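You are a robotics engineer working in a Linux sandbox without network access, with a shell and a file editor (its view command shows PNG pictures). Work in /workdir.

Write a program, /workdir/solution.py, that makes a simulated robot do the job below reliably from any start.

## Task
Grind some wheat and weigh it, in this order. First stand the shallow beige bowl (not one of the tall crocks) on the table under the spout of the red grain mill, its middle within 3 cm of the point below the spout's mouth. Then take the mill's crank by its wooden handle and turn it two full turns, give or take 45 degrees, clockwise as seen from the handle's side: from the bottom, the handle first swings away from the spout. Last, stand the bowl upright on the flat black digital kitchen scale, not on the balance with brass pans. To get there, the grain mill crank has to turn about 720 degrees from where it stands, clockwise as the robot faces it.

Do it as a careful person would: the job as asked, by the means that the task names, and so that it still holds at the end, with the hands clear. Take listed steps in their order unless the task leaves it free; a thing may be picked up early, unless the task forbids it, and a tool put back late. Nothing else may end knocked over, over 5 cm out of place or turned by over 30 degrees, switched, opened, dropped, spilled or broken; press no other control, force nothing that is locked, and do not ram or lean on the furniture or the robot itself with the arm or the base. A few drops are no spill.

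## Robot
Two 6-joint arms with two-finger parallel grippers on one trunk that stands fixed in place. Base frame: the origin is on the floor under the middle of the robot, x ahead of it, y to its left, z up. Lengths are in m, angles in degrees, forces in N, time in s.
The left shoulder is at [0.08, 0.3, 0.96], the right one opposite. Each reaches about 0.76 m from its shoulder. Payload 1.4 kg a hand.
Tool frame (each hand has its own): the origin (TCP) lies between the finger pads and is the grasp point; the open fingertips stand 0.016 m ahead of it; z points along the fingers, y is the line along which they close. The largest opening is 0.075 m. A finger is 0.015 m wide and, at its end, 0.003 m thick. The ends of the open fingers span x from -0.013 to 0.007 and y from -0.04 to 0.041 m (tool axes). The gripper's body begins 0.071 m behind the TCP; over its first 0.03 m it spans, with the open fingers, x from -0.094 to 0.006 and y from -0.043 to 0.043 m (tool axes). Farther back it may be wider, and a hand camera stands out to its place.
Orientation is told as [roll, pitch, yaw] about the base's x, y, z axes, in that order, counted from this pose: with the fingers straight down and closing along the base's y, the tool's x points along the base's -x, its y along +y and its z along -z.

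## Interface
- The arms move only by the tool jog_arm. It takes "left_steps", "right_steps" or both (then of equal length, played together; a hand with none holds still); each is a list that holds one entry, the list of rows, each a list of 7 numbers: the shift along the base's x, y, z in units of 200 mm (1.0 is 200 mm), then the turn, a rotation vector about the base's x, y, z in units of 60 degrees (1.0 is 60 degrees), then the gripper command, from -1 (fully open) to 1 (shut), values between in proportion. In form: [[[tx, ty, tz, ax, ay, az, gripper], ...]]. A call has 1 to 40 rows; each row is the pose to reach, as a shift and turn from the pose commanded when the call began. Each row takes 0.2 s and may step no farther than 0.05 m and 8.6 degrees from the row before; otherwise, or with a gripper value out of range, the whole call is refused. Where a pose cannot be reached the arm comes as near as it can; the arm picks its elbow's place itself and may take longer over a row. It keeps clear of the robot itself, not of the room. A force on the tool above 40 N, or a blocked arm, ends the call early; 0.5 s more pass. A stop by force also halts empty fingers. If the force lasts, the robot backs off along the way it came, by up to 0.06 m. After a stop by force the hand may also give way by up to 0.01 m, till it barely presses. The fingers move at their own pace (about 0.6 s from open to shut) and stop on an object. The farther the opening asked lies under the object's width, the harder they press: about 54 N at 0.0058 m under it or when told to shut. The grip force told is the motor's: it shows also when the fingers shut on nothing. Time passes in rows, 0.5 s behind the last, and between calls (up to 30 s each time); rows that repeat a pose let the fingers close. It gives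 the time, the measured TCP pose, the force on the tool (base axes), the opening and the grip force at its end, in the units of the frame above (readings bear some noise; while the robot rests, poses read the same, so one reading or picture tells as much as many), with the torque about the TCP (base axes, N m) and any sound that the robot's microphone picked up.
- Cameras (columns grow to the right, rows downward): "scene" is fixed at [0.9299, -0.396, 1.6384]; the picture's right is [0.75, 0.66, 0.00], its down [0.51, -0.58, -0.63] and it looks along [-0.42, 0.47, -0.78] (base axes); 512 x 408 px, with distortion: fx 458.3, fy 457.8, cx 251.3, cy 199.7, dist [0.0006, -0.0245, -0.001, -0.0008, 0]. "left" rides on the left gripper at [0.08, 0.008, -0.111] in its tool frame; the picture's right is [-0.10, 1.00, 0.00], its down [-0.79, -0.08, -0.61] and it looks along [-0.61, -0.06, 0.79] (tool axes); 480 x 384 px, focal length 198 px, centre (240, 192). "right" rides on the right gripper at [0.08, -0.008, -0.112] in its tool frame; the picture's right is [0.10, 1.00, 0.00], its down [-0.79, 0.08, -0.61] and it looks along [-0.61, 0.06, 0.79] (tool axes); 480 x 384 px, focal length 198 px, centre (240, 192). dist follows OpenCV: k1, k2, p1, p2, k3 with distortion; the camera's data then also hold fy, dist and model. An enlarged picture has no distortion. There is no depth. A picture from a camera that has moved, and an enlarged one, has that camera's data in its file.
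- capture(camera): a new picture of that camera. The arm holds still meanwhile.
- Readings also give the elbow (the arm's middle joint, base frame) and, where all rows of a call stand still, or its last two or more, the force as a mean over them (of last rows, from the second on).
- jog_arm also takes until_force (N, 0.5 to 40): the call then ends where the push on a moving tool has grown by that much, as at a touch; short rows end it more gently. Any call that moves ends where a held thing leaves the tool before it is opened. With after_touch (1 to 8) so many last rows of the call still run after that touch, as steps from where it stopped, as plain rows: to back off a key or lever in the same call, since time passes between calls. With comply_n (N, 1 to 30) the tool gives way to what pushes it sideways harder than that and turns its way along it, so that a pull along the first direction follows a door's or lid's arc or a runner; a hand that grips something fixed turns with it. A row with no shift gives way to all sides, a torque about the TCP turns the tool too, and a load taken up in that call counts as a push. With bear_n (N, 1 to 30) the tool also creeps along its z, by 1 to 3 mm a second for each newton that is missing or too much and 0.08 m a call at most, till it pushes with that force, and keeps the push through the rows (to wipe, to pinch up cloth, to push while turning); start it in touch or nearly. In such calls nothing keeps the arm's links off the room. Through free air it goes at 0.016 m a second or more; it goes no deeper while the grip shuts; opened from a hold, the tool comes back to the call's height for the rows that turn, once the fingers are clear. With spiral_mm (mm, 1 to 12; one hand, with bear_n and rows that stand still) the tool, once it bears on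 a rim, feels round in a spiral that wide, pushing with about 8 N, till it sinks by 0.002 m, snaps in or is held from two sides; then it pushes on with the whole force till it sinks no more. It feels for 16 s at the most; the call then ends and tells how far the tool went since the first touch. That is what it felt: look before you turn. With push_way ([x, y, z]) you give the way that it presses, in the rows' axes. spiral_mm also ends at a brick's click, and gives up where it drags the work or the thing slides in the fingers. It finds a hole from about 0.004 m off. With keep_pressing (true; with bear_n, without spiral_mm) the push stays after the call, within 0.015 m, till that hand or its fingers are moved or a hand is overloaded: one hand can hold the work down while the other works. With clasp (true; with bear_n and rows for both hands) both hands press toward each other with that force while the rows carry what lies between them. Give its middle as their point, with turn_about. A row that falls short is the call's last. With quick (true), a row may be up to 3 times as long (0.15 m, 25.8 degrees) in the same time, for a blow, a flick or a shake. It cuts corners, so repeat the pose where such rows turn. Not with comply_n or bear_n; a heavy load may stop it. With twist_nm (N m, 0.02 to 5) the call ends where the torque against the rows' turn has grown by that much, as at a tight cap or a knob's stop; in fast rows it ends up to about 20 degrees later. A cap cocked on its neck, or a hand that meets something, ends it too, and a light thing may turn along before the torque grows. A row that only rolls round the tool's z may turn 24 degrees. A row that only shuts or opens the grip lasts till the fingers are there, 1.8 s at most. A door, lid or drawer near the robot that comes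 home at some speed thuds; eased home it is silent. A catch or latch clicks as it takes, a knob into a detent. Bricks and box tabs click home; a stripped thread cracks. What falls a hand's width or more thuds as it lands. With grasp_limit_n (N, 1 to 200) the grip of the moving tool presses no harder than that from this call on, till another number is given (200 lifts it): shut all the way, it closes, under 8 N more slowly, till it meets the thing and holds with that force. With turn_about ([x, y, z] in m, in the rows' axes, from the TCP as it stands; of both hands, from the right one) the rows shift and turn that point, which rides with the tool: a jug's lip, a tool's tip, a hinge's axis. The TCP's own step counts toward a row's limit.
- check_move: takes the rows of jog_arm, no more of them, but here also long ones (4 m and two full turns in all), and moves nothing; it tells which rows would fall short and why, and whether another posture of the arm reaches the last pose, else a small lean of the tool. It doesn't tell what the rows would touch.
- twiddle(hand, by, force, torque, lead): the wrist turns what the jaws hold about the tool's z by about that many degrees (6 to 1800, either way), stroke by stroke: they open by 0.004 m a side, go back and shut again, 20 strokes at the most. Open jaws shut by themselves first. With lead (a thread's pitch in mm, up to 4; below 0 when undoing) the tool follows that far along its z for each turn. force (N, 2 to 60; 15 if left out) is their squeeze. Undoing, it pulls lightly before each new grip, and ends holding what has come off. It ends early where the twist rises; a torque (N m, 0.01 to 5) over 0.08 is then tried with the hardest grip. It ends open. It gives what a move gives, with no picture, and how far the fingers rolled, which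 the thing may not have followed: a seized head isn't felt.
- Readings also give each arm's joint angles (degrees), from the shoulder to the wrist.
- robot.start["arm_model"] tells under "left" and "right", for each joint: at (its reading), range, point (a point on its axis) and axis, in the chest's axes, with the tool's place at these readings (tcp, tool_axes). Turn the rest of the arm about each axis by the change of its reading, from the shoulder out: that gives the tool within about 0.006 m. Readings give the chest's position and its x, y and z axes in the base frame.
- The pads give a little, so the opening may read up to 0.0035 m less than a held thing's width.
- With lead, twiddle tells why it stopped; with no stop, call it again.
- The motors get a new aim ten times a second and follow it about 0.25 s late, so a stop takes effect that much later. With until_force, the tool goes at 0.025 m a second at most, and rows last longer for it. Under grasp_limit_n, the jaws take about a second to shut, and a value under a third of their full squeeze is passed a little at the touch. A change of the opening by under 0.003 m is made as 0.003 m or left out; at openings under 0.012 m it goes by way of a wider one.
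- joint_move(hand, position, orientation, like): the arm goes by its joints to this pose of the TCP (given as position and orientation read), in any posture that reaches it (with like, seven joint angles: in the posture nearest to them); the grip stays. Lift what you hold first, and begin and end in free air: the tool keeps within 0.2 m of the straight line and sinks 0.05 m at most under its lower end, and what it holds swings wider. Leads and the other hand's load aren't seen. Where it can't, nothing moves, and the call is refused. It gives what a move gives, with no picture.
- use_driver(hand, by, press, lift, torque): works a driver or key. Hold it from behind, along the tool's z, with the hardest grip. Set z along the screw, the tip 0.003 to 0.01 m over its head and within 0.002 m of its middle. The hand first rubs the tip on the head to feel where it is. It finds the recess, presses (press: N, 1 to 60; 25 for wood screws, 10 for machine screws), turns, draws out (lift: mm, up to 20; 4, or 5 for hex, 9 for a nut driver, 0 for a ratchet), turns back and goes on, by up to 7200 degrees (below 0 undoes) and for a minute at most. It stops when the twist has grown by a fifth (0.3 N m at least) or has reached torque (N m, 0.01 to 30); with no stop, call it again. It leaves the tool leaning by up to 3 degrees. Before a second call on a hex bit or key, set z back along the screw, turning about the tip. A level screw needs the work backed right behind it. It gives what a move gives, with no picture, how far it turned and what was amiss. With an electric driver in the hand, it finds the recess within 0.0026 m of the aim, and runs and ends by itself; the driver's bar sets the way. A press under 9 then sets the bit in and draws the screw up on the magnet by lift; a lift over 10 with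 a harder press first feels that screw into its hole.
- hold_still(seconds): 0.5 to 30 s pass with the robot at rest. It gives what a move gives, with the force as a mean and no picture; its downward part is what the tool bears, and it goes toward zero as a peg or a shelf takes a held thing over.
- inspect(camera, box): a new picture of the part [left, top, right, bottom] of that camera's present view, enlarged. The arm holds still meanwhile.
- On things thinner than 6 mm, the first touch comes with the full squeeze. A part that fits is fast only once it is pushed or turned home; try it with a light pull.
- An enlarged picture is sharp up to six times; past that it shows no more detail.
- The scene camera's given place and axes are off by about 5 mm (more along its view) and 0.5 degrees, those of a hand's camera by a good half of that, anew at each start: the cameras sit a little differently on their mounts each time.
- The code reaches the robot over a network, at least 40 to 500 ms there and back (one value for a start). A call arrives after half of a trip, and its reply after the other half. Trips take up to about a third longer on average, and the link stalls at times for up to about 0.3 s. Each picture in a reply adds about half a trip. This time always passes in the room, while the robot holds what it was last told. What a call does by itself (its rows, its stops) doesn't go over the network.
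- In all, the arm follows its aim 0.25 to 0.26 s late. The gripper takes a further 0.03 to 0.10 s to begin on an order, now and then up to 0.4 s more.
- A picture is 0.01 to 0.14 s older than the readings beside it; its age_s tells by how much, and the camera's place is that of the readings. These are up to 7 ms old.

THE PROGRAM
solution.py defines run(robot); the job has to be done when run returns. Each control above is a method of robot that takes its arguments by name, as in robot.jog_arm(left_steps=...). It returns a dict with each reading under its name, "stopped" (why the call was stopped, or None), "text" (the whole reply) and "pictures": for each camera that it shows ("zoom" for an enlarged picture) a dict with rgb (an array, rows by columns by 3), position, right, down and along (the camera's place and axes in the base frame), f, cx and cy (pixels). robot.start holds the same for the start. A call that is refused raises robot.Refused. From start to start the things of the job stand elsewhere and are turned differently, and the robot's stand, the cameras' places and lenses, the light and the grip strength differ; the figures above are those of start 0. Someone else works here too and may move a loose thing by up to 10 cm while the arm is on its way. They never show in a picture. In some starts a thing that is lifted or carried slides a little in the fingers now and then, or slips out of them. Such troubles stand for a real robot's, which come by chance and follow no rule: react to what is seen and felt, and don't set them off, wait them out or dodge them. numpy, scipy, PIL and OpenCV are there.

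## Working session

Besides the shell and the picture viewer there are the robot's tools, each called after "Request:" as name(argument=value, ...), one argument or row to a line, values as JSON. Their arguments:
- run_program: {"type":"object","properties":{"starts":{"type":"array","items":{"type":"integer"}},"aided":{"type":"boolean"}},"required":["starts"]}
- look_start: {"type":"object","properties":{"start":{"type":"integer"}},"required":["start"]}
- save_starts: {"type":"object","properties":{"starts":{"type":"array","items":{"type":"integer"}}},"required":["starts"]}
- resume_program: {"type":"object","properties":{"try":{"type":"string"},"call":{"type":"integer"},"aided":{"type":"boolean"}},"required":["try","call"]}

Start 0 reads:
t: 0.0
left_position: [0.3059, 0.298, 0.8852]
left_orientation: [-0.5, -0.1, -0.4]
left_contact_force: [0.0, -0.5, 0.3]
left_moment: [-0.02, 0.01, 0.0]
left_grip_width: 0.075
left_finger_force: 0.0
left_joint angles: [0.1, 7.9, 0.0, 118.2, 53.8, 89.5, -0.3]
left_elbow: [0.1161, 0.3, 1.222]
right_position: [0.3986, -0.3005, 0.8846]
right_orientation: [0.3, -0.4, 0.1]
right_contact_force: [-0.2, -0.3, -0.3]
right_moment: [0.0, 0.0, -0.01]
right_grip_width: 0.075
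right_finger_force: 0.0
right_joint angles: [-0.2, 26.7, 0.0, 93.3, 59.6, 89.7, -0.3]
right_elbow: [0.199, -0.2998, 1.1962]
chest position: [0.0001, -0.0002, 0.96]
chest axes: [[1.0, 0.0, 0.0], [0.0, 1.0, 0.0], [0.0, 0.0, 1.0]]
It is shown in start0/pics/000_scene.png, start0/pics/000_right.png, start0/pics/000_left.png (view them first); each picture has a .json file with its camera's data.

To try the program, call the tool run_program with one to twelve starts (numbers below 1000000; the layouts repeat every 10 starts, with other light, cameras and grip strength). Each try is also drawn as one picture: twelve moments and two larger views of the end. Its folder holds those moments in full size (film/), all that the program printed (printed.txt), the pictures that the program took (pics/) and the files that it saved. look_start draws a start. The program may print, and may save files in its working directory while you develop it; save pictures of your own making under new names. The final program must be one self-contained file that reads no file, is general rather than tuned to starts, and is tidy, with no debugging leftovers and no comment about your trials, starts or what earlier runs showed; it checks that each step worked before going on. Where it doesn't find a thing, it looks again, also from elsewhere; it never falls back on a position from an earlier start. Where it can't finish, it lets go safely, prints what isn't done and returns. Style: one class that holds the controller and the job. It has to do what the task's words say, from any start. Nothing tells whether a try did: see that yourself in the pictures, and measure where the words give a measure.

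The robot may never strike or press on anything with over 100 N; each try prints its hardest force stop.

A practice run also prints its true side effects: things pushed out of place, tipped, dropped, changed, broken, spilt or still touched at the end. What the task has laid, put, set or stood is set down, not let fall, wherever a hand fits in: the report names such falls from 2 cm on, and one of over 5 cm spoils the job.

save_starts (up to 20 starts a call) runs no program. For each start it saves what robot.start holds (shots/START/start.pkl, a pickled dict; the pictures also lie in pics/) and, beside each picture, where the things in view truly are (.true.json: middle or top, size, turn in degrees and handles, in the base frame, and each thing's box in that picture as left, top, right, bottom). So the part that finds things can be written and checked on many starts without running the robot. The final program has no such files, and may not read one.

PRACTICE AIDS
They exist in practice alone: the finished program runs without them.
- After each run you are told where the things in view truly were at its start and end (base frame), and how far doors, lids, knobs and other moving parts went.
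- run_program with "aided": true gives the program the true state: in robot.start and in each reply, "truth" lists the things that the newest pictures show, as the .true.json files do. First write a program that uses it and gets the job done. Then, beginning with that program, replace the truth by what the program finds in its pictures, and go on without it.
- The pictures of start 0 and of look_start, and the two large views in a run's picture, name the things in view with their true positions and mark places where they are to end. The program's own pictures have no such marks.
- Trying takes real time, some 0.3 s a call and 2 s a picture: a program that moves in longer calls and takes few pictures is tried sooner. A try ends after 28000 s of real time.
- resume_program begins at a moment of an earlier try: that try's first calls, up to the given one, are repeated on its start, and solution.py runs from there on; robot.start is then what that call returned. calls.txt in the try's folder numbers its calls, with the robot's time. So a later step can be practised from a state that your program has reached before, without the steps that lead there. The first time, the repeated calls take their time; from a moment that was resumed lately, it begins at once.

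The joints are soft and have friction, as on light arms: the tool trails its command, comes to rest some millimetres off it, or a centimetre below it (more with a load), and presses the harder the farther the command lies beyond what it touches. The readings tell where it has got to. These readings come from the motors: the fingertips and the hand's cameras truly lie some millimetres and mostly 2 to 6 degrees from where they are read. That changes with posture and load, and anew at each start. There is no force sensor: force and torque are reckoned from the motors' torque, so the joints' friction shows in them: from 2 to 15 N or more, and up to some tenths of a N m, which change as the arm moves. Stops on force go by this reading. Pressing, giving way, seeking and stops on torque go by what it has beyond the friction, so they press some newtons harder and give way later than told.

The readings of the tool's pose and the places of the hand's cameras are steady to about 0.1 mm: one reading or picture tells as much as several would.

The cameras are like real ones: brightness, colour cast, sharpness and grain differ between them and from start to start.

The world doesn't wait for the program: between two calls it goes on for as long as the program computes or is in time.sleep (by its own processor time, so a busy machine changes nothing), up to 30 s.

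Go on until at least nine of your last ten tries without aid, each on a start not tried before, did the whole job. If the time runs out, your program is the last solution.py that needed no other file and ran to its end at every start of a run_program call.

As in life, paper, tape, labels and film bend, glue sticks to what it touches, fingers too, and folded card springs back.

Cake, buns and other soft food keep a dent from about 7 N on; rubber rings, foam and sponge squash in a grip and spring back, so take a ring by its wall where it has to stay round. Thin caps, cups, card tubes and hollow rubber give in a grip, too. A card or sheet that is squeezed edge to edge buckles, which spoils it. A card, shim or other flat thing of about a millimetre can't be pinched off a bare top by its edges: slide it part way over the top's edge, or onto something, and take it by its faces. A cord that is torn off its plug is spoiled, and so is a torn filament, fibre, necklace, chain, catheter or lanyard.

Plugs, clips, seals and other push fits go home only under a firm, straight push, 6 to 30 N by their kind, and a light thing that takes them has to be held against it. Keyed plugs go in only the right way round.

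```bash
cd /workdir; ls -laR . | head -50; cat start0/pics/*.json; nproc; free -g; python3 -c "import cv2, scipy, numpy; print(cv2.__version__, scipy.__version__, numpy.__version__)"; pip list 2>/dev/null
```

```text
.:
total 16
drwxr-xr-x  4 agent agent 4096 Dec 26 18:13 .
drwxr-xr-x 22 root  root  4096 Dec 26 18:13 ..
drwxr-xr-x  2 agent agent 4096 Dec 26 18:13 pics
drwxr-xr-x  3 agent agent 4096 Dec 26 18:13 start0

./pics:
total 8
drwxr-xr-x 2 agent agent 4096 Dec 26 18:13 .
drwxr-xr-x 4 agent agent 4096 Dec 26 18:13 ..

./start0:
total 12
drwxr-xr-x 3 agent agent 4096 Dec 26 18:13 .
drwxr-xr-x 4 agent agent 4096 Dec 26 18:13 ..
drwxr-xr-x 2 agent agent 4096 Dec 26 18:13 pics

./start0/pics:
total 864
drwxr-xr-x 2 agent agent   4096 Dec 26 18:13 .
drwxr-xr-x 3 agent agent   4096 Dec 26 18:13 ..
-rw-r--r-- 1 agent agent    200 Jan  1  1970 000_left.json
-rw-r--r-- 1 agent agent 266699 Jan  1  1970 000_left.png
-rw-r--r-- 1 agent agent    198 Jan  1  1970 000_right.json
-rw-r--r-- 1 agent agent 246182 Jan  1  1970 000_right.png
-rw-r--r-- 1 agent agent    275 Jan  1  1970 000_scene.json
-rw-r--r-- 1 agent agent 343369 Jan  1  1970 000_scene.png
{"position": [0.2248, 0.3086, 0.9954], "right": [0.1046, 0.9944, -0.0082], "down": [0.7859, -0.0776, 0.6134], "along": [0.6094, -0.0706, -0.7897], "f": 197.9, "cx": 240.0, "cy": 192.0, "age_s": 0.126}{"position": [0.3176, -0.3093, 0.9964], "right": [-0.0992, 0.9951, 0.0052], "down": [0.783, 0.0749, 0.6176], "along": [0.6141, 0.0654, -0.7864], "f": 197.9, "cx": 240.0, "cy": 192.0, "age_s": 0.127}{"position": [0.9299, -0.396, 1.6384], "right": [0.7498, 0.6616, 0.0], "down": [0.5145, -0.5831, -0.6287], "along": [-0.416, 0.4714, -0.7776], "f": 458.3, "cx": 251.3, "cy": 199.7, "fy": 457.8, "dist": [0.0006, -0.0245, -0.001, -0.0008,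 0], "model": "radial", "age_s": 0.127}2
               total        used        free      shared  buff/cache   available
Mem:               3           0           3           0           0           3
Swap:              0           0           0
4.12.0 1.16.1 2.3.5
```

View /workdir/start0/pics/000_scene.png

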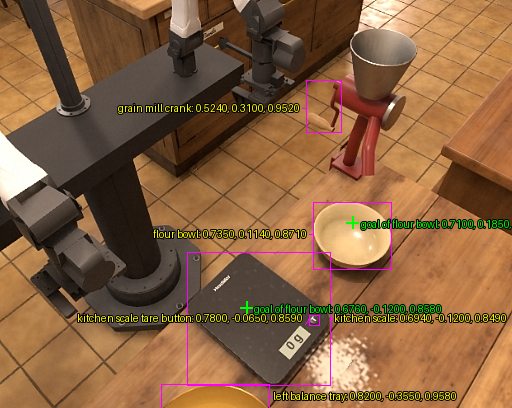

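View /workdir/start0/pics/000_right.png

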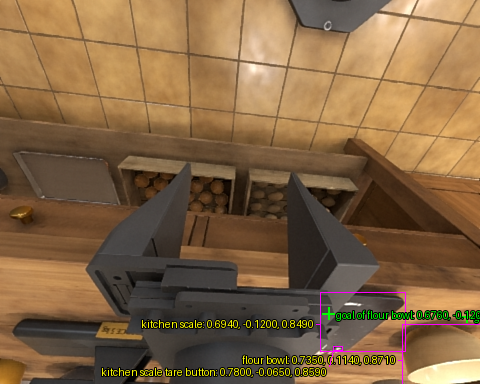

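View /workdir/start0/pics/000_left.png

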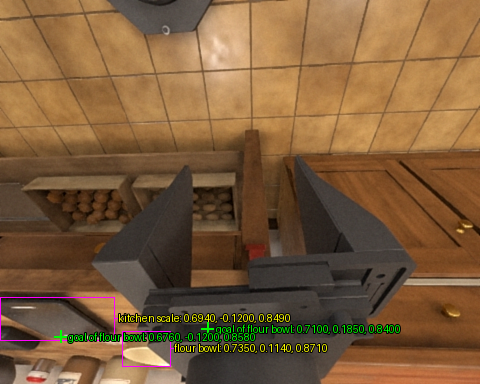

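Request:
save_starts(
  starts=[0,1,2,3,4,5,6,7,8,9,10,11,12,13,14,15,16,17,18,19],
)

```text
shots/0: start.pkl, pics/000_scene.true.json, pics/000_right.true.json, pics/000_left.true.json
shots/1: start.pkl, pics/000_scene.true.json, pics/000_right.true.json, pics/000_left.true.json
shots/2: start.pkl, pics/000_scene.true.json, pics/000_right.true.json, pics/000_left.true.json
shots/3: start.pkl, pics/000_scene.true.json, pics/000_right.true.json, pics/000_left.true.json
shots/4: start.pkl, pics/000_scene.true.json, pics/000_right.true.json, pics/000_left.true.json
shots/5: start.pkl, pics/000_scene.true.json, pics/000_right.true.json, pics/000_left.true.json
shots/6: start.pkl, pics/000_scene.true.json, pics/000_right.true.json, pics/000_left.true.json
shots/7: start.pkl, pics/000_scene.true.json, pics/000_right.true.json, pics/000_left.true.json
shots/8: start.pkl, pics/000_scene.true.json, pics/000_right.true.json, pics/000_left.true.json
shots/9: start.pkl, pics/000_scene.true.json, pics/000_right.true.json, pics/000_left.true.json
shots/10: start.pkl, pics/000_scene.true.json, pics/000_right.true.json, pics/000_left.true.json
shots/11: start.pkl, pics/000_scene.true.json, pics/000_right.true.json, pics/000_left.true.json
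shots/12: start.pkl, pics/000_scene.true.json, pics/000_right.true.json, pics/000_left.true.json
shots/13: start.pkl, pics/000_scene.true.json, pics/000_right.true.json, pics/000_left.true.json
shots/14: start.pkl, pics/000_scene.true.json, pics/000_right.true.json, pics/000_left.true.json
shots/15: start.pkl, pics/000_scene.true.json, pics/000_right.true.json, pics/000_left.true.json
shots/16: start.pkl, pics/000_scene.true.json, pics/000_right.true.json, pics/000_left.true.json
shots/17: start.pkl, pics/000_scene.true.json, pics/000_right.true.json, pics/000_left.true.json
shots/18: start.pkl, pics/000_scene.true.json, pics/000_right.true.json, pics/000_left.true.json
shots/19: start.pkl, pics/000_scene.true.json, pics/000_right.true.json, pics/000_left.true.json
```

```bash
cd /workdir; ls shots/0 shots/0/pics; cat shots/0/pics/*.true.json; python3 -c "
import pickle
d=pickle.load(open('shots/0/start.pkl','rb'))
for k,v in d.items():
    if k=='pictures':
        for c,p in v.items(): print(c,{a:(b if a!='rgb' else b.shape) for a,b in p.items()})
    else: print(k,':',v)
"
python3 -c "
import pickle,numpy as np,cv2
for g in range(4):
    ims=[pickle.load(open(f'shots/{i}/start.pkl','rb'))['pictures']['scene']['rgb'] for i in range(g*5,g*5+5)]
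    print([i.shape for i in ims])
ims=[pickle.load(open(f'shots/{i}/start.pkl','rb'))['pictures']['scene']['rgb'] for i in range(20)]
for g in range(2):
    a=ims[g*10:g*10+10]+[ims[0]*0]*2
    m=np.vstack([np.hstack(a[r*3:r*3+3]) for r in range(4)])
    cv2.imwrite(f'pics/m{g}.png',m[:,:,::-1])
"
```

```text
shots/0:
pics
start.pkl

shots/0/pics:
000_left.json
000_left.png
000_left.true.json
000_right.json
000_right.png
000_right.true.json
000_scene.json
000_scene.png
000_scene.true.json
{"time_s": 0.0, "things": [{"name": "flour bowl", "centre": [0.735, 0.114, 0.871], "size": [0.15, 0.15, 0.061], "yaw": 109.0, "tilt": 0, "foot_top_z": [0.84, 0.901], "box": [122, 331, 170, 366]}, {"name": "grain mill catching spot", "top": [0.71, 0.185, 0.84], "size": [0.12, 0.12], "yaw": -90.0}, {"name": "grain mill crank", "centre": [0.524, 0.31, 0.952], "handles": [[0.505, 0.31, 0.92]], "moves": "turns", "axis": [1.0, 0.0, 0.0], "pivot": [0.558, 0.31, 1.04], "now": -0.0, "shut_open": [0.0, 360.0]}, {"name": "kitchen scale pan", "top": [0.676, -0.12, 0.858], "size": [0.146, 0.14], "yaw": 90.0}, {"name": "kitchen scale", "centre": [0.694, -0.12, 0.849], "size": [0.17, 0.22, 0.018], "yaw": 90.0, "tilt": 0, "foot_top_z": [0.84, 0.858], "box": [0, 297, 114, 340]}, {"name": "left balance tray", "centre": [0.82, -0.355, 0.958], "moves": "turns", "axis": [1.0, 0.0, 0.0], "pivot": [0.82, -0.355, 0.92], "now": 0.0, "shut_open": [-12.0, 12.0]}, {"name": "kitchen scale tare button", "centre": [0.78, -0.065, 0.859], "handles": [[0.78, -0.065, 0.861]], "moves": "slides", "axis": [0.0, 0.0, -1.0], "now": -0.0, "shut_open": [0.0, 0.002]}]}{"time_s": 0.0, "things": [{"name": "flour bowl", "centre": [0.735, 0.114, 0.871], "size": [0.15, 0.15, 0.061], "yaw": 109.0, "tilt": 0, "foot_top_z": [0.84, 0.901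], "box": [402, 324, 480, 384]}, {"name": "grain mill catching spot", "top": [0.71, 0.185, 0.84], "size": [0.12, 0.12], "yaw": -90.0}, {"name": "grain mill crank", "centre": [0.524, 0.31, 0.952], "handles": [[0.505, 0.31, 0.92]], "moves": "turns", "axis": [1.0, 0.0, 0.0], "pivot": [0.558, 0.31, 1.04], "now": -0.0, "shut_open": [0.0, 360.0]}, {"name": "kitchen scale pan", "top": [0.676, -0.12, 0.858], "size": [0.146, 0.14], "yaw": 90.0}, {"name": "kitchen scale", "centre": [0.694, -0.12, 0.849], "size": [0.17, 0.22, 0.018], "yaw": 90.0, "tilt": 0, "foot_top_z": [0.84, 0.858], "box": [320, 292, 405, 351]}, {"name": "left balance tray", "centre": [0.82, -0.355, 0.958], "moves": "turns", "axis": [1.0, 0.0, 0.0], "pivot": [0.82, -0.355, 0.92], "now": 0.0, "shut_open": [-12.0, 12.0]}, {"name": "kitchen scale tare button", "centre": [0.78, -0.065, 0.859], "handles": [[0.78, -0.065, 0.861]], "moves": "slides", "axis": [0.0, 0.0, -1.0], "now": -0.0, "shut_open": [0.0, 0.002], "box": [333, 346, 342, 350]}]}{"time_s": 0.0, "things": [{"name": "flour bowl", "centre": [0.735, 0.114, 0.871], "size": [0.15, 0.15, 0.061], "yaw": 109.0, "tilt": 0, "foot_top_z": [0.84, 0.901], "box": [313, 202, 391, 269]}, {"name": "grain mill catching spot", "top": [0.71, 0.185, 0.84], "size": [0.12, 0.12], "yaw": -90.0}, {"name": "grain mill crank", "centre": [0.524, 0.31, 0.952], "handles": [[0.505, 0.31, 0.92]], "moves": "turns", "axis": [1.0, 0.0, 0.0], "pivot": [0.558, 0.31, 1.04], "now": -0.0, "shut_open": [0.0, 360.0], "box": [306, 80, 341, 132]}, {"name": "kitchen scale pan", "top": [0.676, -0.12, 0.858], "size": [0.146, 0.14], "yaw": 90.0}, {"name": "kitchen scale", "centre": [0.694, -0.12, 0.849], "size": [0.17, 0.22, 0.018], "yaw": 90.0, "tilt": 0, "foot_top_z": [0.84, 0.858], "box": [187, 252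, 330, 385]}, {"name": "left balance tray", "centre": [0.82, -0.355, 0.958], "moves": "turns", "axis": [1.0, 0.0, 0.0], "pivot": [0.82, -0.355, 0.92], "now": 0.0, "shut_open": [-12.0, 12.0], "box": [161, 384, 269, 410]}, {"name": "kitchen scale tare button", "centre": [0.78, -0.065, 0.859], "handles": [[0.78, -0.065, 0.861]], "moves": "slides", "axis": [0.0, 0.0, -1.0], "now": -0.0, "shut_open": [0.0, 0.002], "box": [309, 315, 319, 325]}]}stopped : None
text : t: 0.0
left_position: [0.3059, 0.298, 0.8852]
left_orientation: [-0.5, -0.1, -0.4]
left_contact_force: [0.0, -0.5, 0.3]
left_moment: [-0.02, 0.01, 0.0]
left_grip_width: 0.075
left_finger_force: 0.0
left_joint angles: [0.1, 7.9, 0.0, 118.2, 53.8, 89.5, -0.3]
left_elbow: [0.1161, 0.3, 1.222]
right_position: [0.3986, -0.3005, 0.8846]
right_orientation: [0.3, -0.4, 0.1]
right_contact_force: [-0.2, -0.3, -0.3]
right_moment: [0.0, 0.0, -0.01]
right_grip_width: 0.075
right_finger_force: 0.0
right_joint angles: [-0.2, 26.7, 0.0, 93.3, 59.6, 89.7, -0.3]
right_elbow: [0.199, -0.2998, 1.1962]
chest position: [0.0001, -0.0002, 0.96]
chest axes: [[1.0, 0.0, 0.0], [0.0, 1.0, 0.0], [0.0, 0.0, 1.0]]
t : 0.0
left_position : [0.3059, 0.298, 0.8852]
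left_orientation : [-0.5, -0.1, -0.4]
left_contact_force : [0.0, -0.5, 0.3]
left_moment : [-0.02, 0.01, 0.0]
left_grip_width : 0.075
left_finger_force : 0.0
left_joint angles : [0.1, 7.9, 0.0, 118.2, 53.8, 89.5, -0.3]
left_elbow : [0.1161, 0.3, 1.222]
right_position : [0.3986, -0.3005, 0.8846]
right_orientation : [0.3, -0.4, 0.1]
right_contact_force : [-0.2, -0.3, -0.3]
right_moment : [0.0, 0.0, -0.01]
right_grip_width : 0.075
right_finger_force : 0.0
right_joint angles : [-0.2, 26.7, 0.0, 93.3, 59.6, 89.7, -0.3]
right_elbow : [0.199, -0.2998, 1.1962]
chest position : [0.0001, -0.0002, 0.96]
chest axes : [[1.0, 0.0, 0.0], [0.0, 1.0, 0.0], [0.0, 0.0, 1.0]]
scene {'position': array([ 0.9299, -0.396 ,  1.6384]), 'right': array([0.7498, 0.6616, 0.    ]), 'down': array([ 0.5145, -0.5831, -0.6287]), 'along': array([-0.416 ,  0.4714, -0.7776]), 'f': 458.3, 'cx': 251.3, 'cy': 199.7, 'fy': 457.8, 'dist': array([ 0.0006, -0.0245, -0.001 , -0.0008,  0.    ]), 'model': 'radial', 'age_s': 0.127, 'rgb': (408, 512, 3)}
right {'position': array([ 0.3176, -0.3093,  0.9964]), 'right': array([-0.0992,  0.9951,  0.0052]), 'down': array([0.783 , 0.0749, 0.6176]), 'along': array([ 0.6141,  0.0654, -0.7864]), 'f': 197.9, 'cx': 240.0, 'cy': 192.0, 'age_s': 0.127, 'rgb': (384, 480, 3)}
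left {'position': array([0.2248, 0.3086, 0.9954]), 'right': array([ 0.1046,  0.9944, -0.0082]), 'down': array([ 0.7859, -0.0776,  0.6134]), 'along': array([ 0.6094, -0.0706, -0.7897]), 'f': 197.9, 'cx': 240.0, 'cy': 192.0, 'age_s': 0.126, 'rgb': (384, 480, 3)}
arm_model : {'left': {'at': [0.14, 7.87, 0.0, 118.25, 53.78, 89.48, -0.29], 'range': [[-148.0, 173.0], [-88.0, 118.0], [0.0, 0.0], [2.0, 175.0], [-88.0, 88.0], [2.0, 178.0], [-118.0, 118.0]], 'point': [[0.06, 0.3, -0.0409], [0.08, 0.2999, 0.0], [0.08, 0.2999, 0.0], [0.1161, 0.2998, 0.2615], [0.3494, 0.2993, 0.1656], [0.3891, 0.2992, 0.0916], [0.3496, 0.299, 0.0563]], 'axis': [[0.0, 0.0, -1.0], [0.0025, 1.0, 0.0], [0.0, 0.0, 0.0], [0.0025, 1.0, 0.0], [0.0025, 1.0, 0.0], [1.0, -0.0025, 0.0018], [-0.0018, 0.009, 1.0]], 'slides': [False, False, False, False, False, False, False], 'tcp': [0.3058, 0.2981, -0.0748], 'tool_axes': [[-1.0, 0.0076, -0.0018], [0.0076, 0.9999, -0.009], [0.0018, -0.009, -1.0]]}, 'right': {'at': [-0.17, 26.71, 0.0, 93.28, 59.6, 89.71, -0.25], 'range': [[-148.0, 173.0], [-88.0, 118.0], [0.0, 0.0], [2.0, 175.0], [-88.0, 88.0], [2.0, 178.0], [-118.0, 118.0]], 'point': [[0.06, -0.3, -0.0409], [0.08, -0.3, 0.0], [0.08, -0.3, 0.0], [0.1987, -0.3004, 0.2358], [0.4409, -0.3011, 0.1653], [0.4809, -0.3013, 0.0916], [0.4416, -0.301, 0.056]], 'axis': [[0.0, 0.0, 1.0], [0.003, 1.0, 0.0], [0.0, 0.0, 0.0], [0.003, 1.0, 0.0], [0.003, 1.0, 0.0], [-1.0, 0.003, -0.0072], [0.0072, 0.0051, -1.0]], 'slides': [False, False, False, False, False, False, False], 'tcp': [0.3986, -0.3004, -0.0753], 'tool_axes': [[-1.0, -0.0014, -0.0072], [-0.0014, 1.0, 0.0051], [0.0072, 0.0051, -1.0]]}}
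[(408, 512, 3), (408, 512, 3), (408, 512, 3), (408, 512, 3), (408, 512, 3)]
[(408, 512, 3), (408, 512, 3), (408, 512, 3), (408, 512, 3), (408, 512, 3)]
[(408, 512, 3), (408, 512, 3), (408, 512, 3), (408, 512, 3), (408, 512, 3)]
[(408, 512, 3), (408, 512, 3), (408, 512, 3), (408, 512, 3), (408, 512, 3)]
```

View /workdir/pics/m0.png

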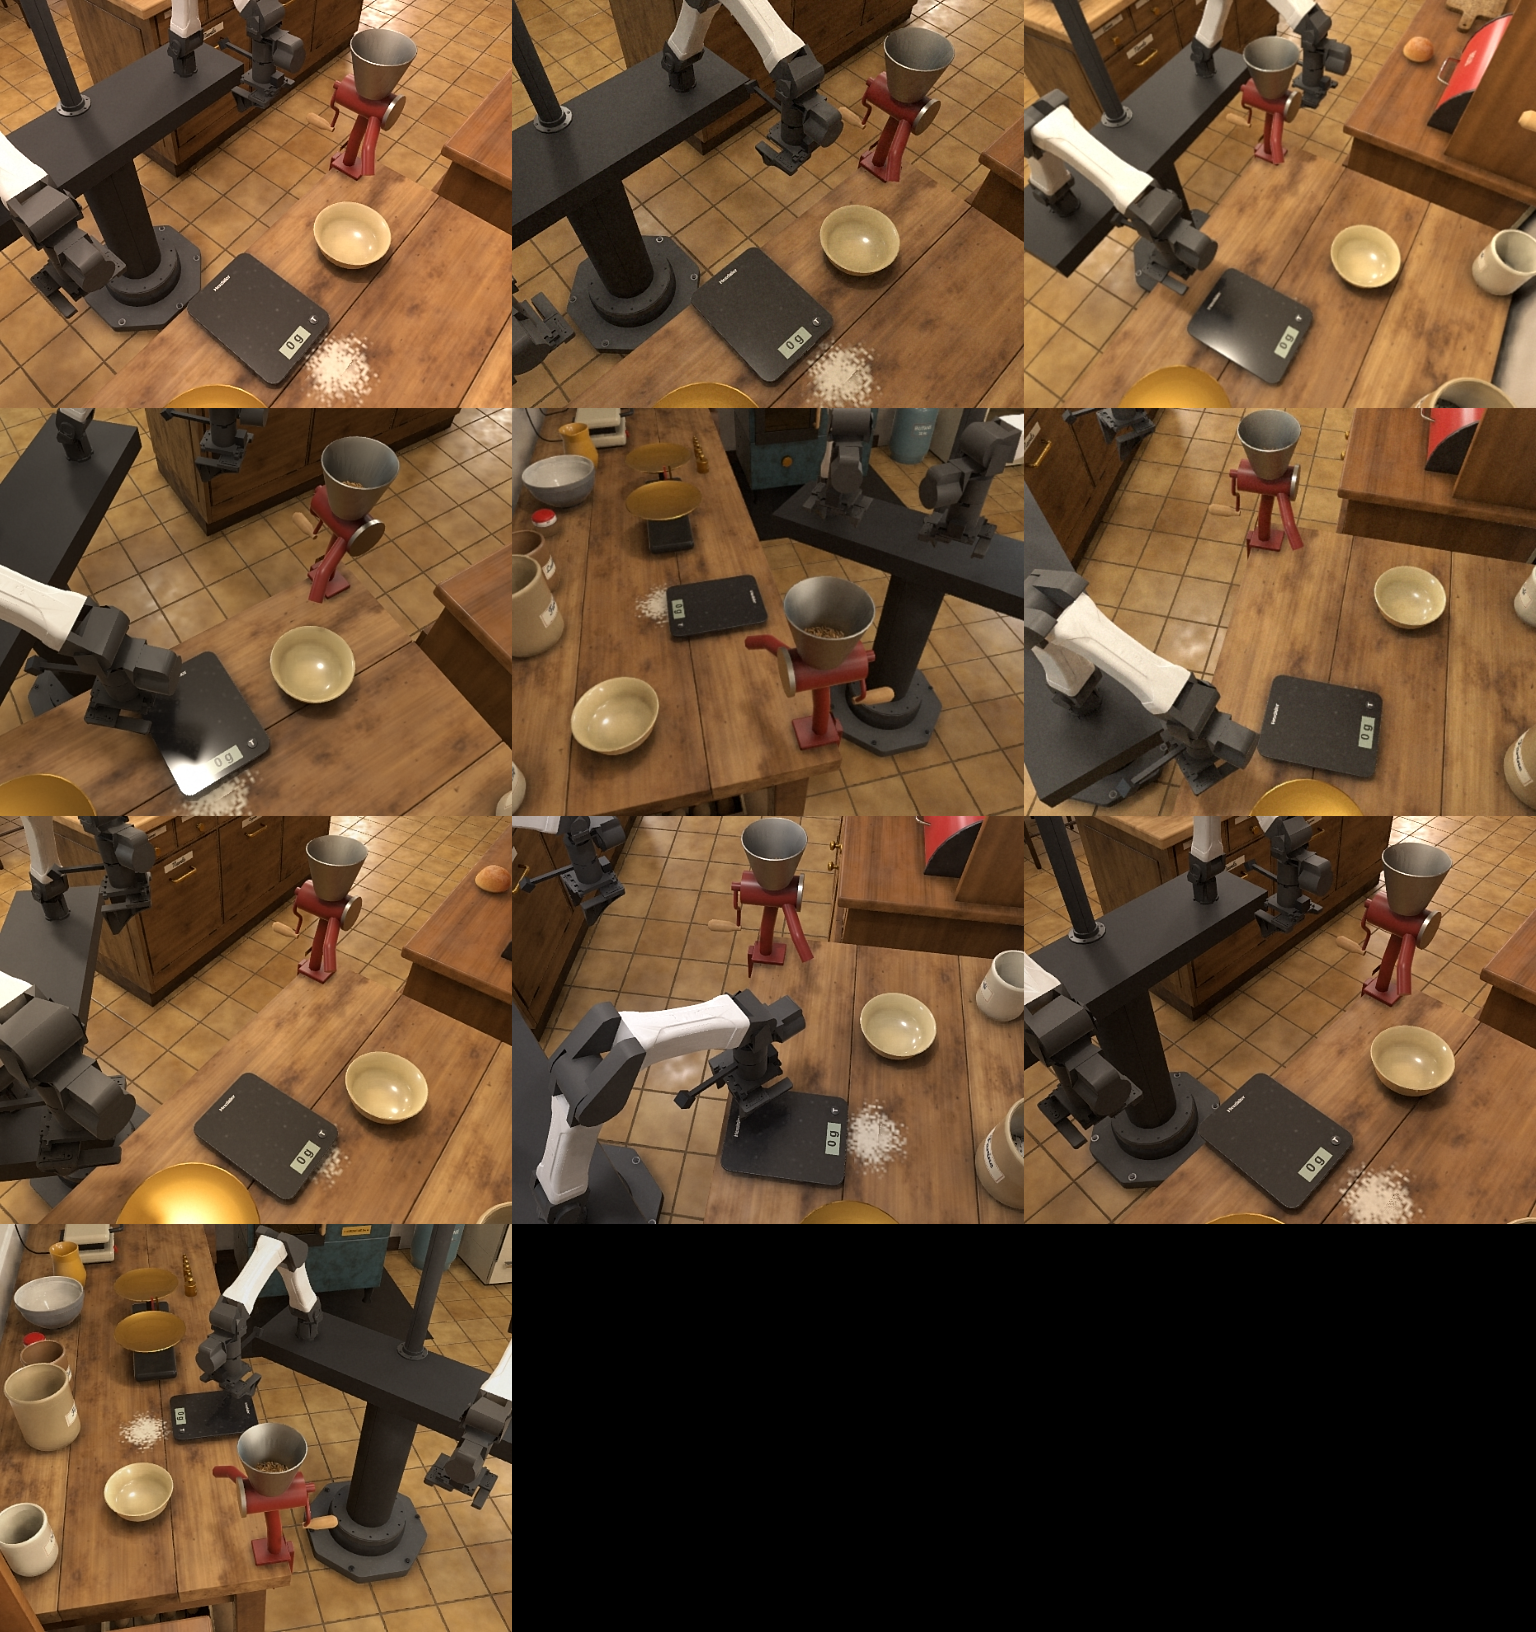

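```bash
cd /workdir; python3 -c "
import pickle,json,numpy as np
for i in range(20):
    d=pickle.load(open(f'shots/{i}/start.pkl','rb'))
    T={}
    for c in ['left','right','scene']:
        for t in json.load(open(f'shots/{i}/pics/000_{c}.true.json'))['things']: T[t['name']]=t
    p=d['pictures']['scene']
    print(i,'cam',p['position'],p['along'],p['f'],'L',d['left_position'],'R',d['right_position'],'chest',d['chest position'])
    b=T['flour bowl'];c=T['grain mill crank'];s=T['kitchen scale pan'];k=T['grain mill catching spot']
    print('   bowl',b['centre'],b['size'],'spot',k['top'],k['yaw'],'pivot',c['pivot'],c['axis'],c['handles'],c['now'],'pan',s['top'],s['size'],s['yaw'],T['kitchen scale']['size'], [n for n in T if n not in ('flour bowl','grain mill crank','kitchen scale pan','grain mill catching spot','kitchen scale','kitchen scale tare button')])
"
```

```text
0 cam [ 0.9299 -0.396   1.6384] [-0.416   0.4714 -0.7776] 458.3 L [0.3059, 0.298, 0.8852] R [0.3986, -0.3005, 0.8846] chest [0.0001, -0.0002, 0.96]
   bowl [0.735, 0.114, 0.871] [0.15, 0.15, 0.061] spot [0.71, 0.185, 0.84] -90.0 pivot [0.558, 0.31, 1.04] [1.0, 0.0, 0.0] [[0.505, 0.31, 0.92]] -0.0 pan [0.676, -0.12, 0.858] [0.146, 0.14] 90.0 [0.17, 0.22, 0.018] ['left balance tray']
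1 cam [ 0.9081 -0.2274  1.7163] [-0.4299  0.407  -0.8059] 511.4 L [0.3981, 0.3023, 0.8855] R [0.3979, -0.3029, 0.8846] chest [-0.0, 0.0003, 0.96]
   bowl [0.669, 0.251, 0.871] [0.15, 0.15, 0.061] spot [0.66, 0.335, 0.84] -90.0 pivot [0.508, 0.46, 1.04] [1.0, 0.0, 0.0] [[0.455, 0.46, 0.92]] -0.0 pan [0.615, 0.03, 0.858] [0.146, 0.14] 90.0 [0.17, 0.22, 0.018] ['half kilo weight', 'kitchen balance', 'balance beam', 'left balance tray', 'right balance tray', 'utensil drawer', 'tool drawer']
2 cam [ 0.7957 -0.5227  1.6881] [-0.2788  0.4949 -0.823 ] 398.2 L [0.3965, 0.2975, 0.8849] R [0.3971, -0.2989, 0.8843] chest [0.0, -0.0001, 0.9599]
   bowl [0.762, -0.084, 0.871] [0.15, 0.15, 0.061] spot [0.51, -0.015, 0.84] -90.0 pivot [0.358, 0.11, 1.04] [1.0, 0.0, 0.0] [[0.305, 0.11, 0.92]] -0.0 pan [0.593, -0.32, 0.858] [0.146, 0.14] 90.0 [0.17, 0.22, 0.018] ['utensil drawer', 'left balance tray', 'bread roll', 'kitchen balance', 'balance beam']
3 cam [ 0.6995 -0.5498  1.6742] [-0.1272  0.5308 -0.8379] 482.1 L [0.3972, 0.3033, 0.8854] R [0.3976, -0.2995, 0.8843] chest [0.0001, 0.0, 0.96]
   bowl [0.721, -0.156, 0.871] [0.15, 0.15, 0.061] spot [0.704, -0.088, 0.84] -135.0 pivot [0.684, 0.107, 1.04] [0.71, -0.71, 0.0] [[0.647, 0.145, 0.92]] -0.0 pan [0.536, -0.273, 0.858] [0.146, 0.14] 45.0 [0.17, 0.22, 0.018] ['left balance tray', 'utensil drawer', 'kitchen balance']
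4 cam [1.1224 0.1408 1.5612] [-0.6046 -0.3788 -0.7007] 440.2 L [0.2618, 0.0757, 1.0065] R [0.2889, -0.1687, 1.0057] chest [0.0, -0.0001, 0.96]
   bowl [0.904, -0.306, 0.871] [0.15, 0.15, 0.061] spot [0.704, -0.159, 0.84] -135.0 pivot [0.684, 0.037, 1.04] [0.71, -0.71, 0.0] [[0.647, 0.074, 0.92]] -0.0 pan [0.543, -0.337, 0.858] [0.146, 0.14] 45.0 [0.17, 0.22, 0.018] []
5 cam [ 0.1497 -0.8382  1.8314] [ 0.2969  0.4516 -0.8414] 533.0 L [0.3995, 0.3004, 0.8852] R [0.1583, -0.5395, 0.884] chest [-0.0, 0.0001, 0.9601]
   bowl [0.728, -0.472, 0.871] [0.15, 0.15, 0.061] spot [0.562, -0.301, 0.84] -135.0 pivot [0.543, -0.105, 1.04] [0.71, -0.71, 0.0] [[0.506, -0.067, 0.92]] -0.0 pan [0.406, -0.576, 0.858] [0.146, 0.14] 45.0 [0.17, 0.22, 0.018] ['left balance tray', 'kitchen balance', 'utensil drawer']
6 cam [ 0.4619 -0.8269  1.6155] [ 0.0802  0.6683 -0.7395] 466.0 L [0.2659, 0.0615, 1.0054] R [0.2314, -0.4933, 1.0072] chest [-0.0001, -0.0002, 0.9602]
   bowl [0.764, -0.38, 0.871] [0.15, 0.15, 0.061] spot [0.704, -0.159, 0.84] -135.0 pivot [0.684, 0.037, 1.04] [0.71, -0.71, 0.0] [[0.647, 0.074, 0.92]] -0.0 pan [0.522, -0.409, 0.858] [0.146, 0.14] 45.0 [0.17, 0.22, 0.018] ['left balance tray', 'balance beam', 'kitchen balance']
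7 cam [ 0.1954 -0.6723  1.784 ] [ 0.3375  0.4466 -0.8286] 536.9 L [0.3969, 0.3007, 0.8855] R [0.3978, -0.3013, 0.885] chest [0.0, -0.0002, 0.9599]
   bowl [0.754, -0.372, 0.871] [0.15, 0.15, 0.061] spot [0.668, -0.194, 0.84] -135.0 pivot [0.649, 0.001, 1.04] [0.71, -0.71, 0.0] [[0.612, 0.039, 0.92]] -0.0 pan [0.434, -0.392, 0.858] [0.146, 0.14] 45.0 [0.17, 0.22, 0.018] ['utensil drawer', 'left balance tray']
8 cam [ 0.9562 -0.4556  1.5942] [-0.452   0.5258 -0.7205] 496.8 L [0.3059, 0.298, 0.8848] R [0.3995, -0.3016, 0.8844] chest [0.0001, -0.0001, 0.96]
   bowl [0.767, 0.143, 0.871] [0.15, 0.15, 0.061] spot [0.71, 0.185, 0.84] -90.0 pivot [0.558, 0.31, 1.04] [1.0, 0.0, 0.0] [[0.505, 0.31, 0.92]] -0.0 pan [0.648, -0.12, 0.858] [0.146, 0.14] 90.0 [0.17, 0.22, 0.018] ['left balance tray']
9 cam [1.3182 0.376  1.856 ] [-0.5839 -0.4135 -0.6987] 558.3 L [0.3956, 0.2999, 0.8859] R [0.3979, -0.3029, 0.8849] chest [-0.0, 0.0001, 0.96]
   bowl [0.823, -0.273, 0.871] [0.15, 0.15, 0.061] spot [0.739, -0.124, 0.84] -135.0 pivot [0.72, 0.072, 1.04] [0.71, -0.71, 0.0] [[0.682, 0.11, 0.92]] -0.0 pan [0.489, -0.305, 0.858] [0.146, 0.14] 45.0 [0.17, 0.22, 0.018] ['left balance tray', 'utensil drawer', 'kitchen balance', 'balance beam']
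10 cam [ 0.9853 -0.4948  1.528 ] [-0.4758  0.5717 -0.6684] 497.3 L [0.3061, 0.3025, 0.8849] R [0.3985, -0.3004, 0.8844] chest [0.0, -0.0001, 0.9601]
   bowl [0.735, 0.114, 0.871] [0.15, 0.15, 0.061] spot [0.71, 0.185, 0.84] -90.0 pivot [0.558, 0.31, 1.04] [1.0, 0.0, 0.0] [[0.505, 0.31, 0.92]] -0.0 pan [0.676, -0.12, 0.858] [0.146, 0.14] 90.0 [0.17, 0.22, 0.018] ['left balance tray']
11 cam [0.7864 0.7497 1.489 ] [-0.384  -0.652  -0.6538] 515.0 L [0.3983, 0.3024, 0.8856] R [0.3977, -0.3027, 0.8844] chest [0.0001, -0.0002, 0.9599]
   bowl [0.669, 0.251, 0.871] [0.15, 0.15, 0.061] spot [0.66, 0.335, 0.84] -90.0 pivot [0.508, 0.46, 1.04] [1.0, 0.0, 0.0] [[0.455, 0.46, 0.92]] -0.0 pan [0.615, 0.03, 0.858] [0.146, 0.14] 90.0 [0.17, 0.22, 0.018] ['half kilo weight', 'kitchen balance', 'balance beam', 'left balance tray', 'right balance tray', 'two hundred gram weight', 'utensil drawer', 'tool drawer']
12 cam [ 0.7107 -0.6432  1.6258] [-0.1973  0.5971 -0.7775] 435.1 L [0.3964, 0.2995, 0.8846] R [0.3972, -0.2988, 0.8841] chest [0.0001, -0.0, 0.96]
   bowl [0.762, -0.084, 0.871] [0.15, 0.15, 0.061] spot [0.51, -0.015, 0.84] -90.0 pivot [0.358, 0.11, 1.04] [1.0, 0.0, 0.0] [[0.305, 0.11, 0.92]] -0.0 pan [0.593, -0.32, 0.858] [0.146, 0.14] 90.0 [0.17, 0.22, 0.018] ['utensil drawer', 'left balance tray', 'bread roll', 'kitchen balance', 'balance beam', 'napkin drawer']
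13 cam [ 0.5707 -0.6154  1.6482] [ 0.0058  0.5892 -0.808 ] 470.3 L [0.3975, 0.2971, 0.8851] R [0.3976, -0.2996, 0.8841] chest [0.0002, -0.0001, 0.9602]
   bowl [0.721, -0.156, 0.871] [0.15, 0.15, 0.061] spot [0.704, -0.088, 0.84] -135.0 pivot [0.684, 0.107, 1.04] [0.71, -0.71, 0.0] [[0.647, 0.145, 0.92]] -0.0 pan [0.536, -0.273, 0.858] [0.146, 0.14] 45.0 [0.17, 0.22, 0.018] ['left balance tray', 'utensil drawer', 'kitchen balance']
14 cam [ 0.5229 -0.8203  1.5756] [ 0.0952  0.7083 -0.6994] 481.1 L [0.2679, 0.0578, 1.0062] R [0.2806, -0.181, 1.0056] chest [-0.0, -0.0, 0.9598]
   bowl [0.904, -0.306, 0.871] [0.15, 0.15, 0.061] spot [0.704, -0.159, 0.84] -135.0 pivot [0.684, 0.037, 1.04] [0.71, -0.71, 0.0] [[0.647, 0.074, 0.92]] -0.0 pan [0.543, -0.337, 0.858] [0.146, 0.14] 45.0 [0.17, 0.22, 0.018] []
15 cam [-0.009  -0.7299  1.8264] [ 0.3968  0.3585 -0.845 ] 525.7 L [0.3993, 0.3012, 0.8857] R [0.1583, -0.5394, 0.8842] chest [-0.0003, -0.0002, 0.9599]
   bowl [0.728, -0.472, 0.871] [0.15, 0.15, 0.061] spot [0.562, -0.301, 0.84] -135.0 pivot [0.543, -0.105, 1.04] [0.71, -0.71, 0.0] [[0.506, -0.067, 0.92]] -0.0 pan [0.406, -0.576, 0.858] [0.146, 0.14] 45.0 [0.17, 0.22, 0.018] ['left balance tray', 'kitchen balance']
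16 cam [ 0.5978 -0.7841  1.6442] [-0.1234  0.6025 -0.7885] 438.0 L [0.2659, 0.0611, 1.0055] R [0.2341, -0.4979, 1.0049] chest [0.0, -0.0, 0.9599]
   bowl [0.764, -0.38, 0.871] [0.15, 0.15, 0.061] spot [0.704, -0.159, 0.84] -135.0 pivot [0.684, 0.037, 1.04] [0.71, -0.71, 0.0] [[0.647, 0.074, 0.92]] -0.0 pan [0.522, -0.409, 0.858] [0.146, 0.14] 45.0 [0.17, 0.22, 0.018] ['left balance tray', 'balance beam', 'kitchen balance', 'right balance tray']
17 cam [ 0.629  -0.7605  1.7627] [-0.1508  0.5318 -0.8334] 466.7 L [0.397, 0.3001, 0.8855] R [0.3976, -0.3028, 0.8849] chest [0.0, -0.0001, 0.9601]
   bowl [0.754, -0.372, 0.871] [0.15, 0.15, 0.061] spot [0.668, -0.194, 0.84] -135.0 pivot [0.649, 0.001, 1.04] [0.71, -0.71, 0.0] [[0.612, 0.039, 0.92]] -0.0 pan [0.434, -0.392, 0.858] [0.146, 0.14] 45.0 [0.17, 0.22, 0.018] ['utensil drawer', 'left balance tray']
18 cam [ 0.3913 -0.6287  1.5466] [ 0.1528  0.77   -0.6194] 558.3 L [0.3057, 0.3, 0.8849] R [0.3989, -0.3003, 0.8844] chest [0.0002, -0.0, 0.9599]
   bowl [0.767, 0.143, 0.871] [0.15, 0.15, 0.061] spot [0.71, 0.185, 0.84] -90.0 pivot [0.558, 0.31, 1.04] [1.0, 0.0, 0.0] [[0.505, 0.31, 0.92]] -0.0 pan [0.648, -0.12, 0.858] [0.146, 0.14] 90.0 [0.17, 0.22, 0.018] ['left balance tray']
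19 cam [ 0.6312 -0.7649  1.6744] [-0.0898  0.631  -0.7706] 515.3 L [0.3963, 0.2978, 0.8862] R [0.3981, -0.299, 0.8854] chest [-0.0002, -0.0001, 0.96]
   bowl [0.823, -0.273, 0.871] [0.15, 0.15, 0.061] spot [0.739, -0.124, 0.84] -135.0 pivot [0.72, 0.072, 1.04] [0.71, -0.71, 0.0] [[0.682, 0.11, 0.92]] -0.0 pan [0.489, -0.305, 0.858] [0.146, 0.14] 45.0 [0.17, 0.22, 0.018] ['utensil drawer', 'left balance tray', 'kitchen balance']
```

View /workdir/pics/m1.png

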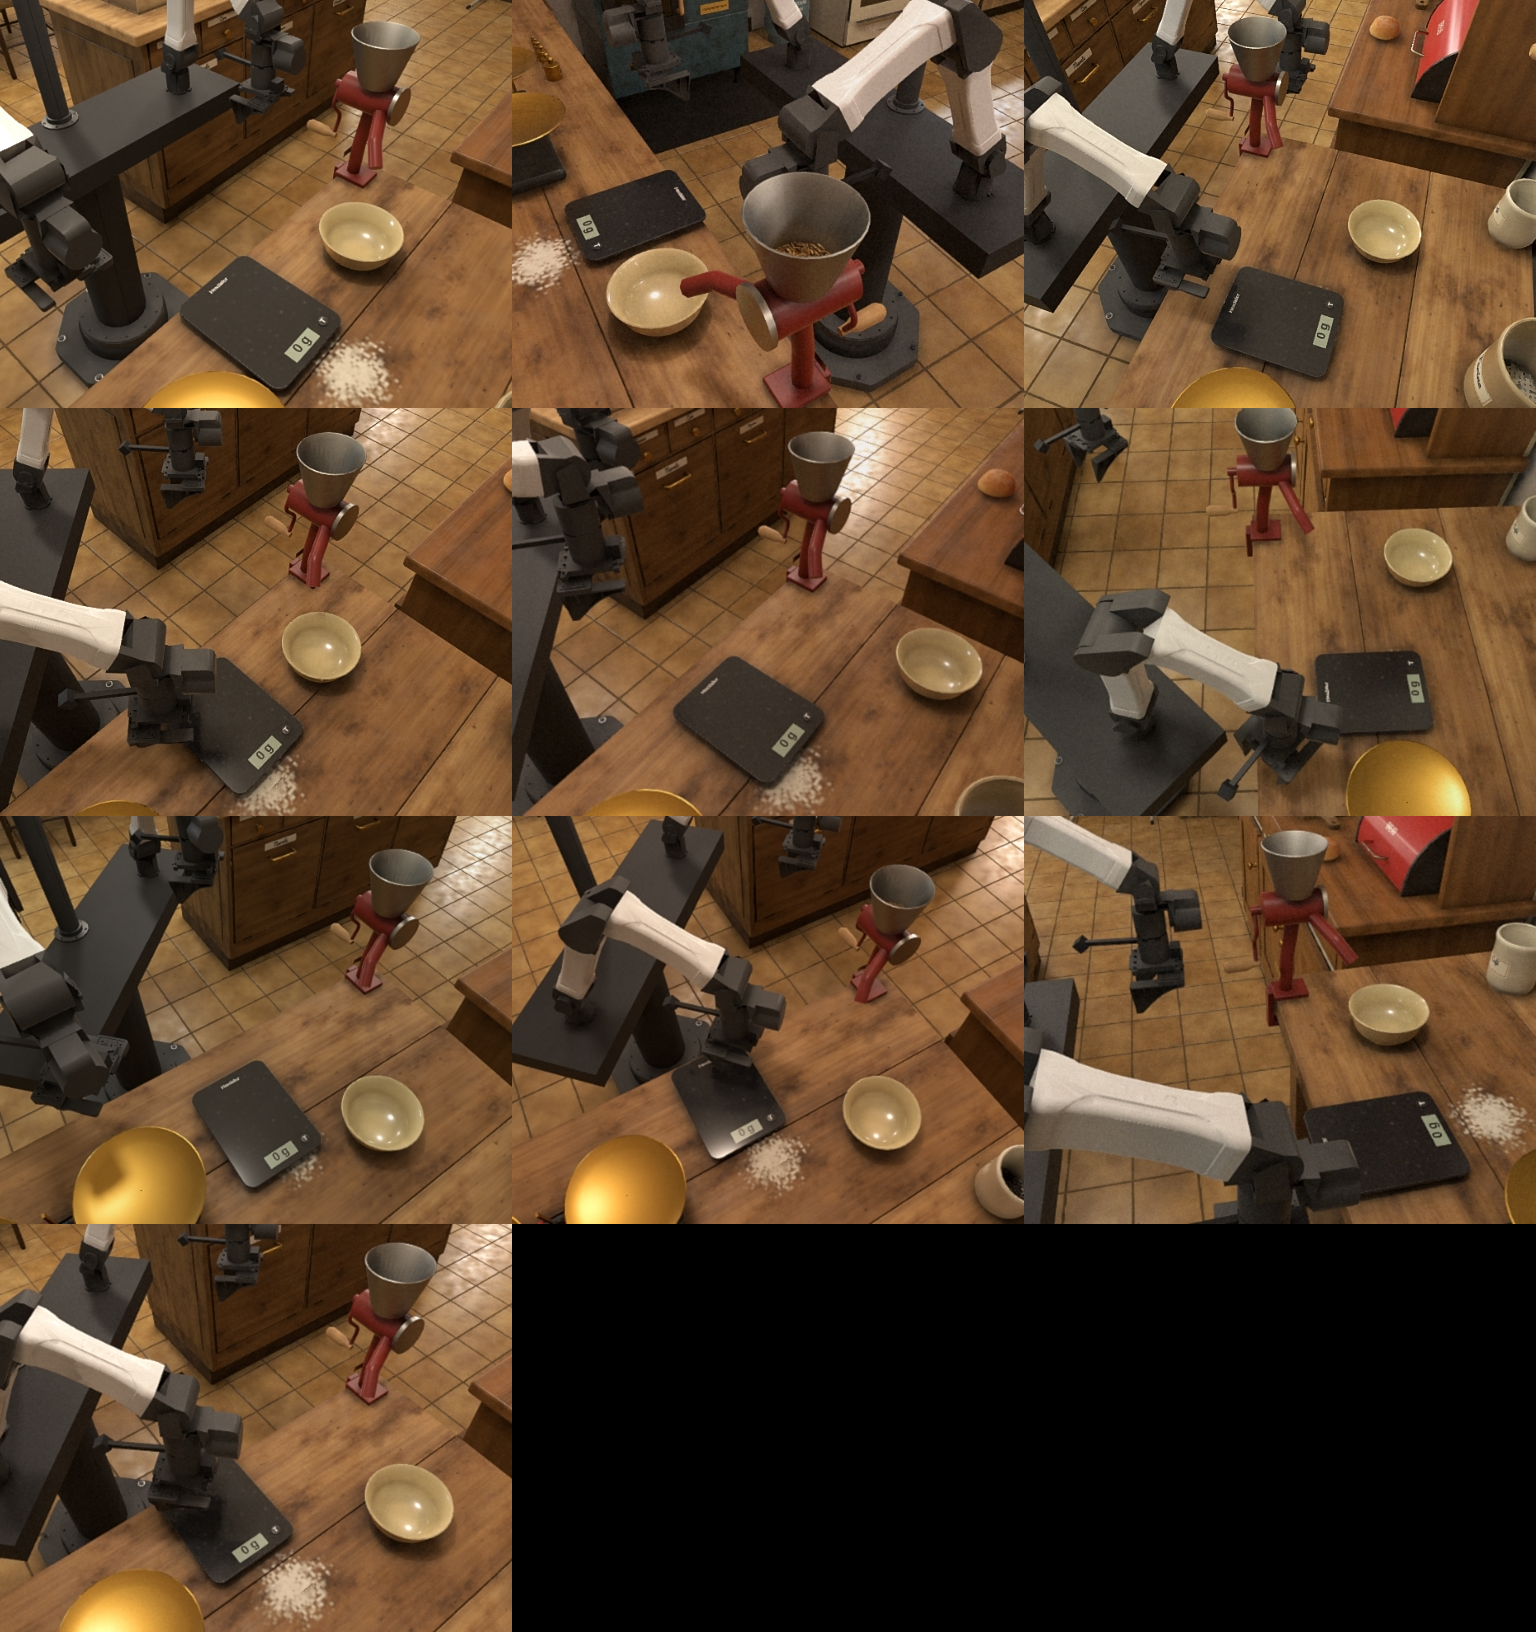

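```bash
cd /workdir; cat > solution.py <<'EOF'
import numpy as np, pickle, time
def proj(p, X):
    d = np.asarray(X) - p['position']
    z = d @ p['along']
    return np.array([p['cx'] + p['f'] * (d @ p['right']) / z, p['cy'] + p['f'] * (d @ p['down']) / z]), z
def run(robot):
    s = robot.start
    tr = s['truth']
    print(type(tr), tr if not isinstance(tr, list) else tr[:2])
    things = tr if isinstance(tr, list) else tr['things']
    T = {t['name']: t for t in things}
    p = s['pictures']['scene']
    c = T['grain mill crank']; a = np.array(c['axis']); piv = np.array(c['pivot'])
    out = {'start': s}
    for name, X, r in [('mill', piv + 0.06 * a + [0, 0, -0.02], 0.22), ('crank', piv - 0.02 * a + [0, 0, -0.07], 0.1), ('bowl', T['flour bowl']['centre'], 0.1), ('scale', T['kitchen scale']['centre'], 0.16)]:
        uv, z = proj(p, X)
        h = r * p['f'] / z
        box = [max(0, uv[0] - h * 1.25), max(0, uv[1] - h), min(512, uv[0] + h * 1.25), min(408, uv[1] + h)]
        t0 = time.time()
        rep = robot.inspect(camera='scene', box=[int(b) for b in box])
        z = rep['pictures']['zoom']
        print(name, box, {k: (v if k != 'rgb' else v.shape) for k, v in z.items()}, list(rep.keys()), rep['text'], time.time() - t0)
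        out[name] = rep
    pickle.dump(out, open('out.pkl', 'wb'))
EOF
```

```text
(no output)
```

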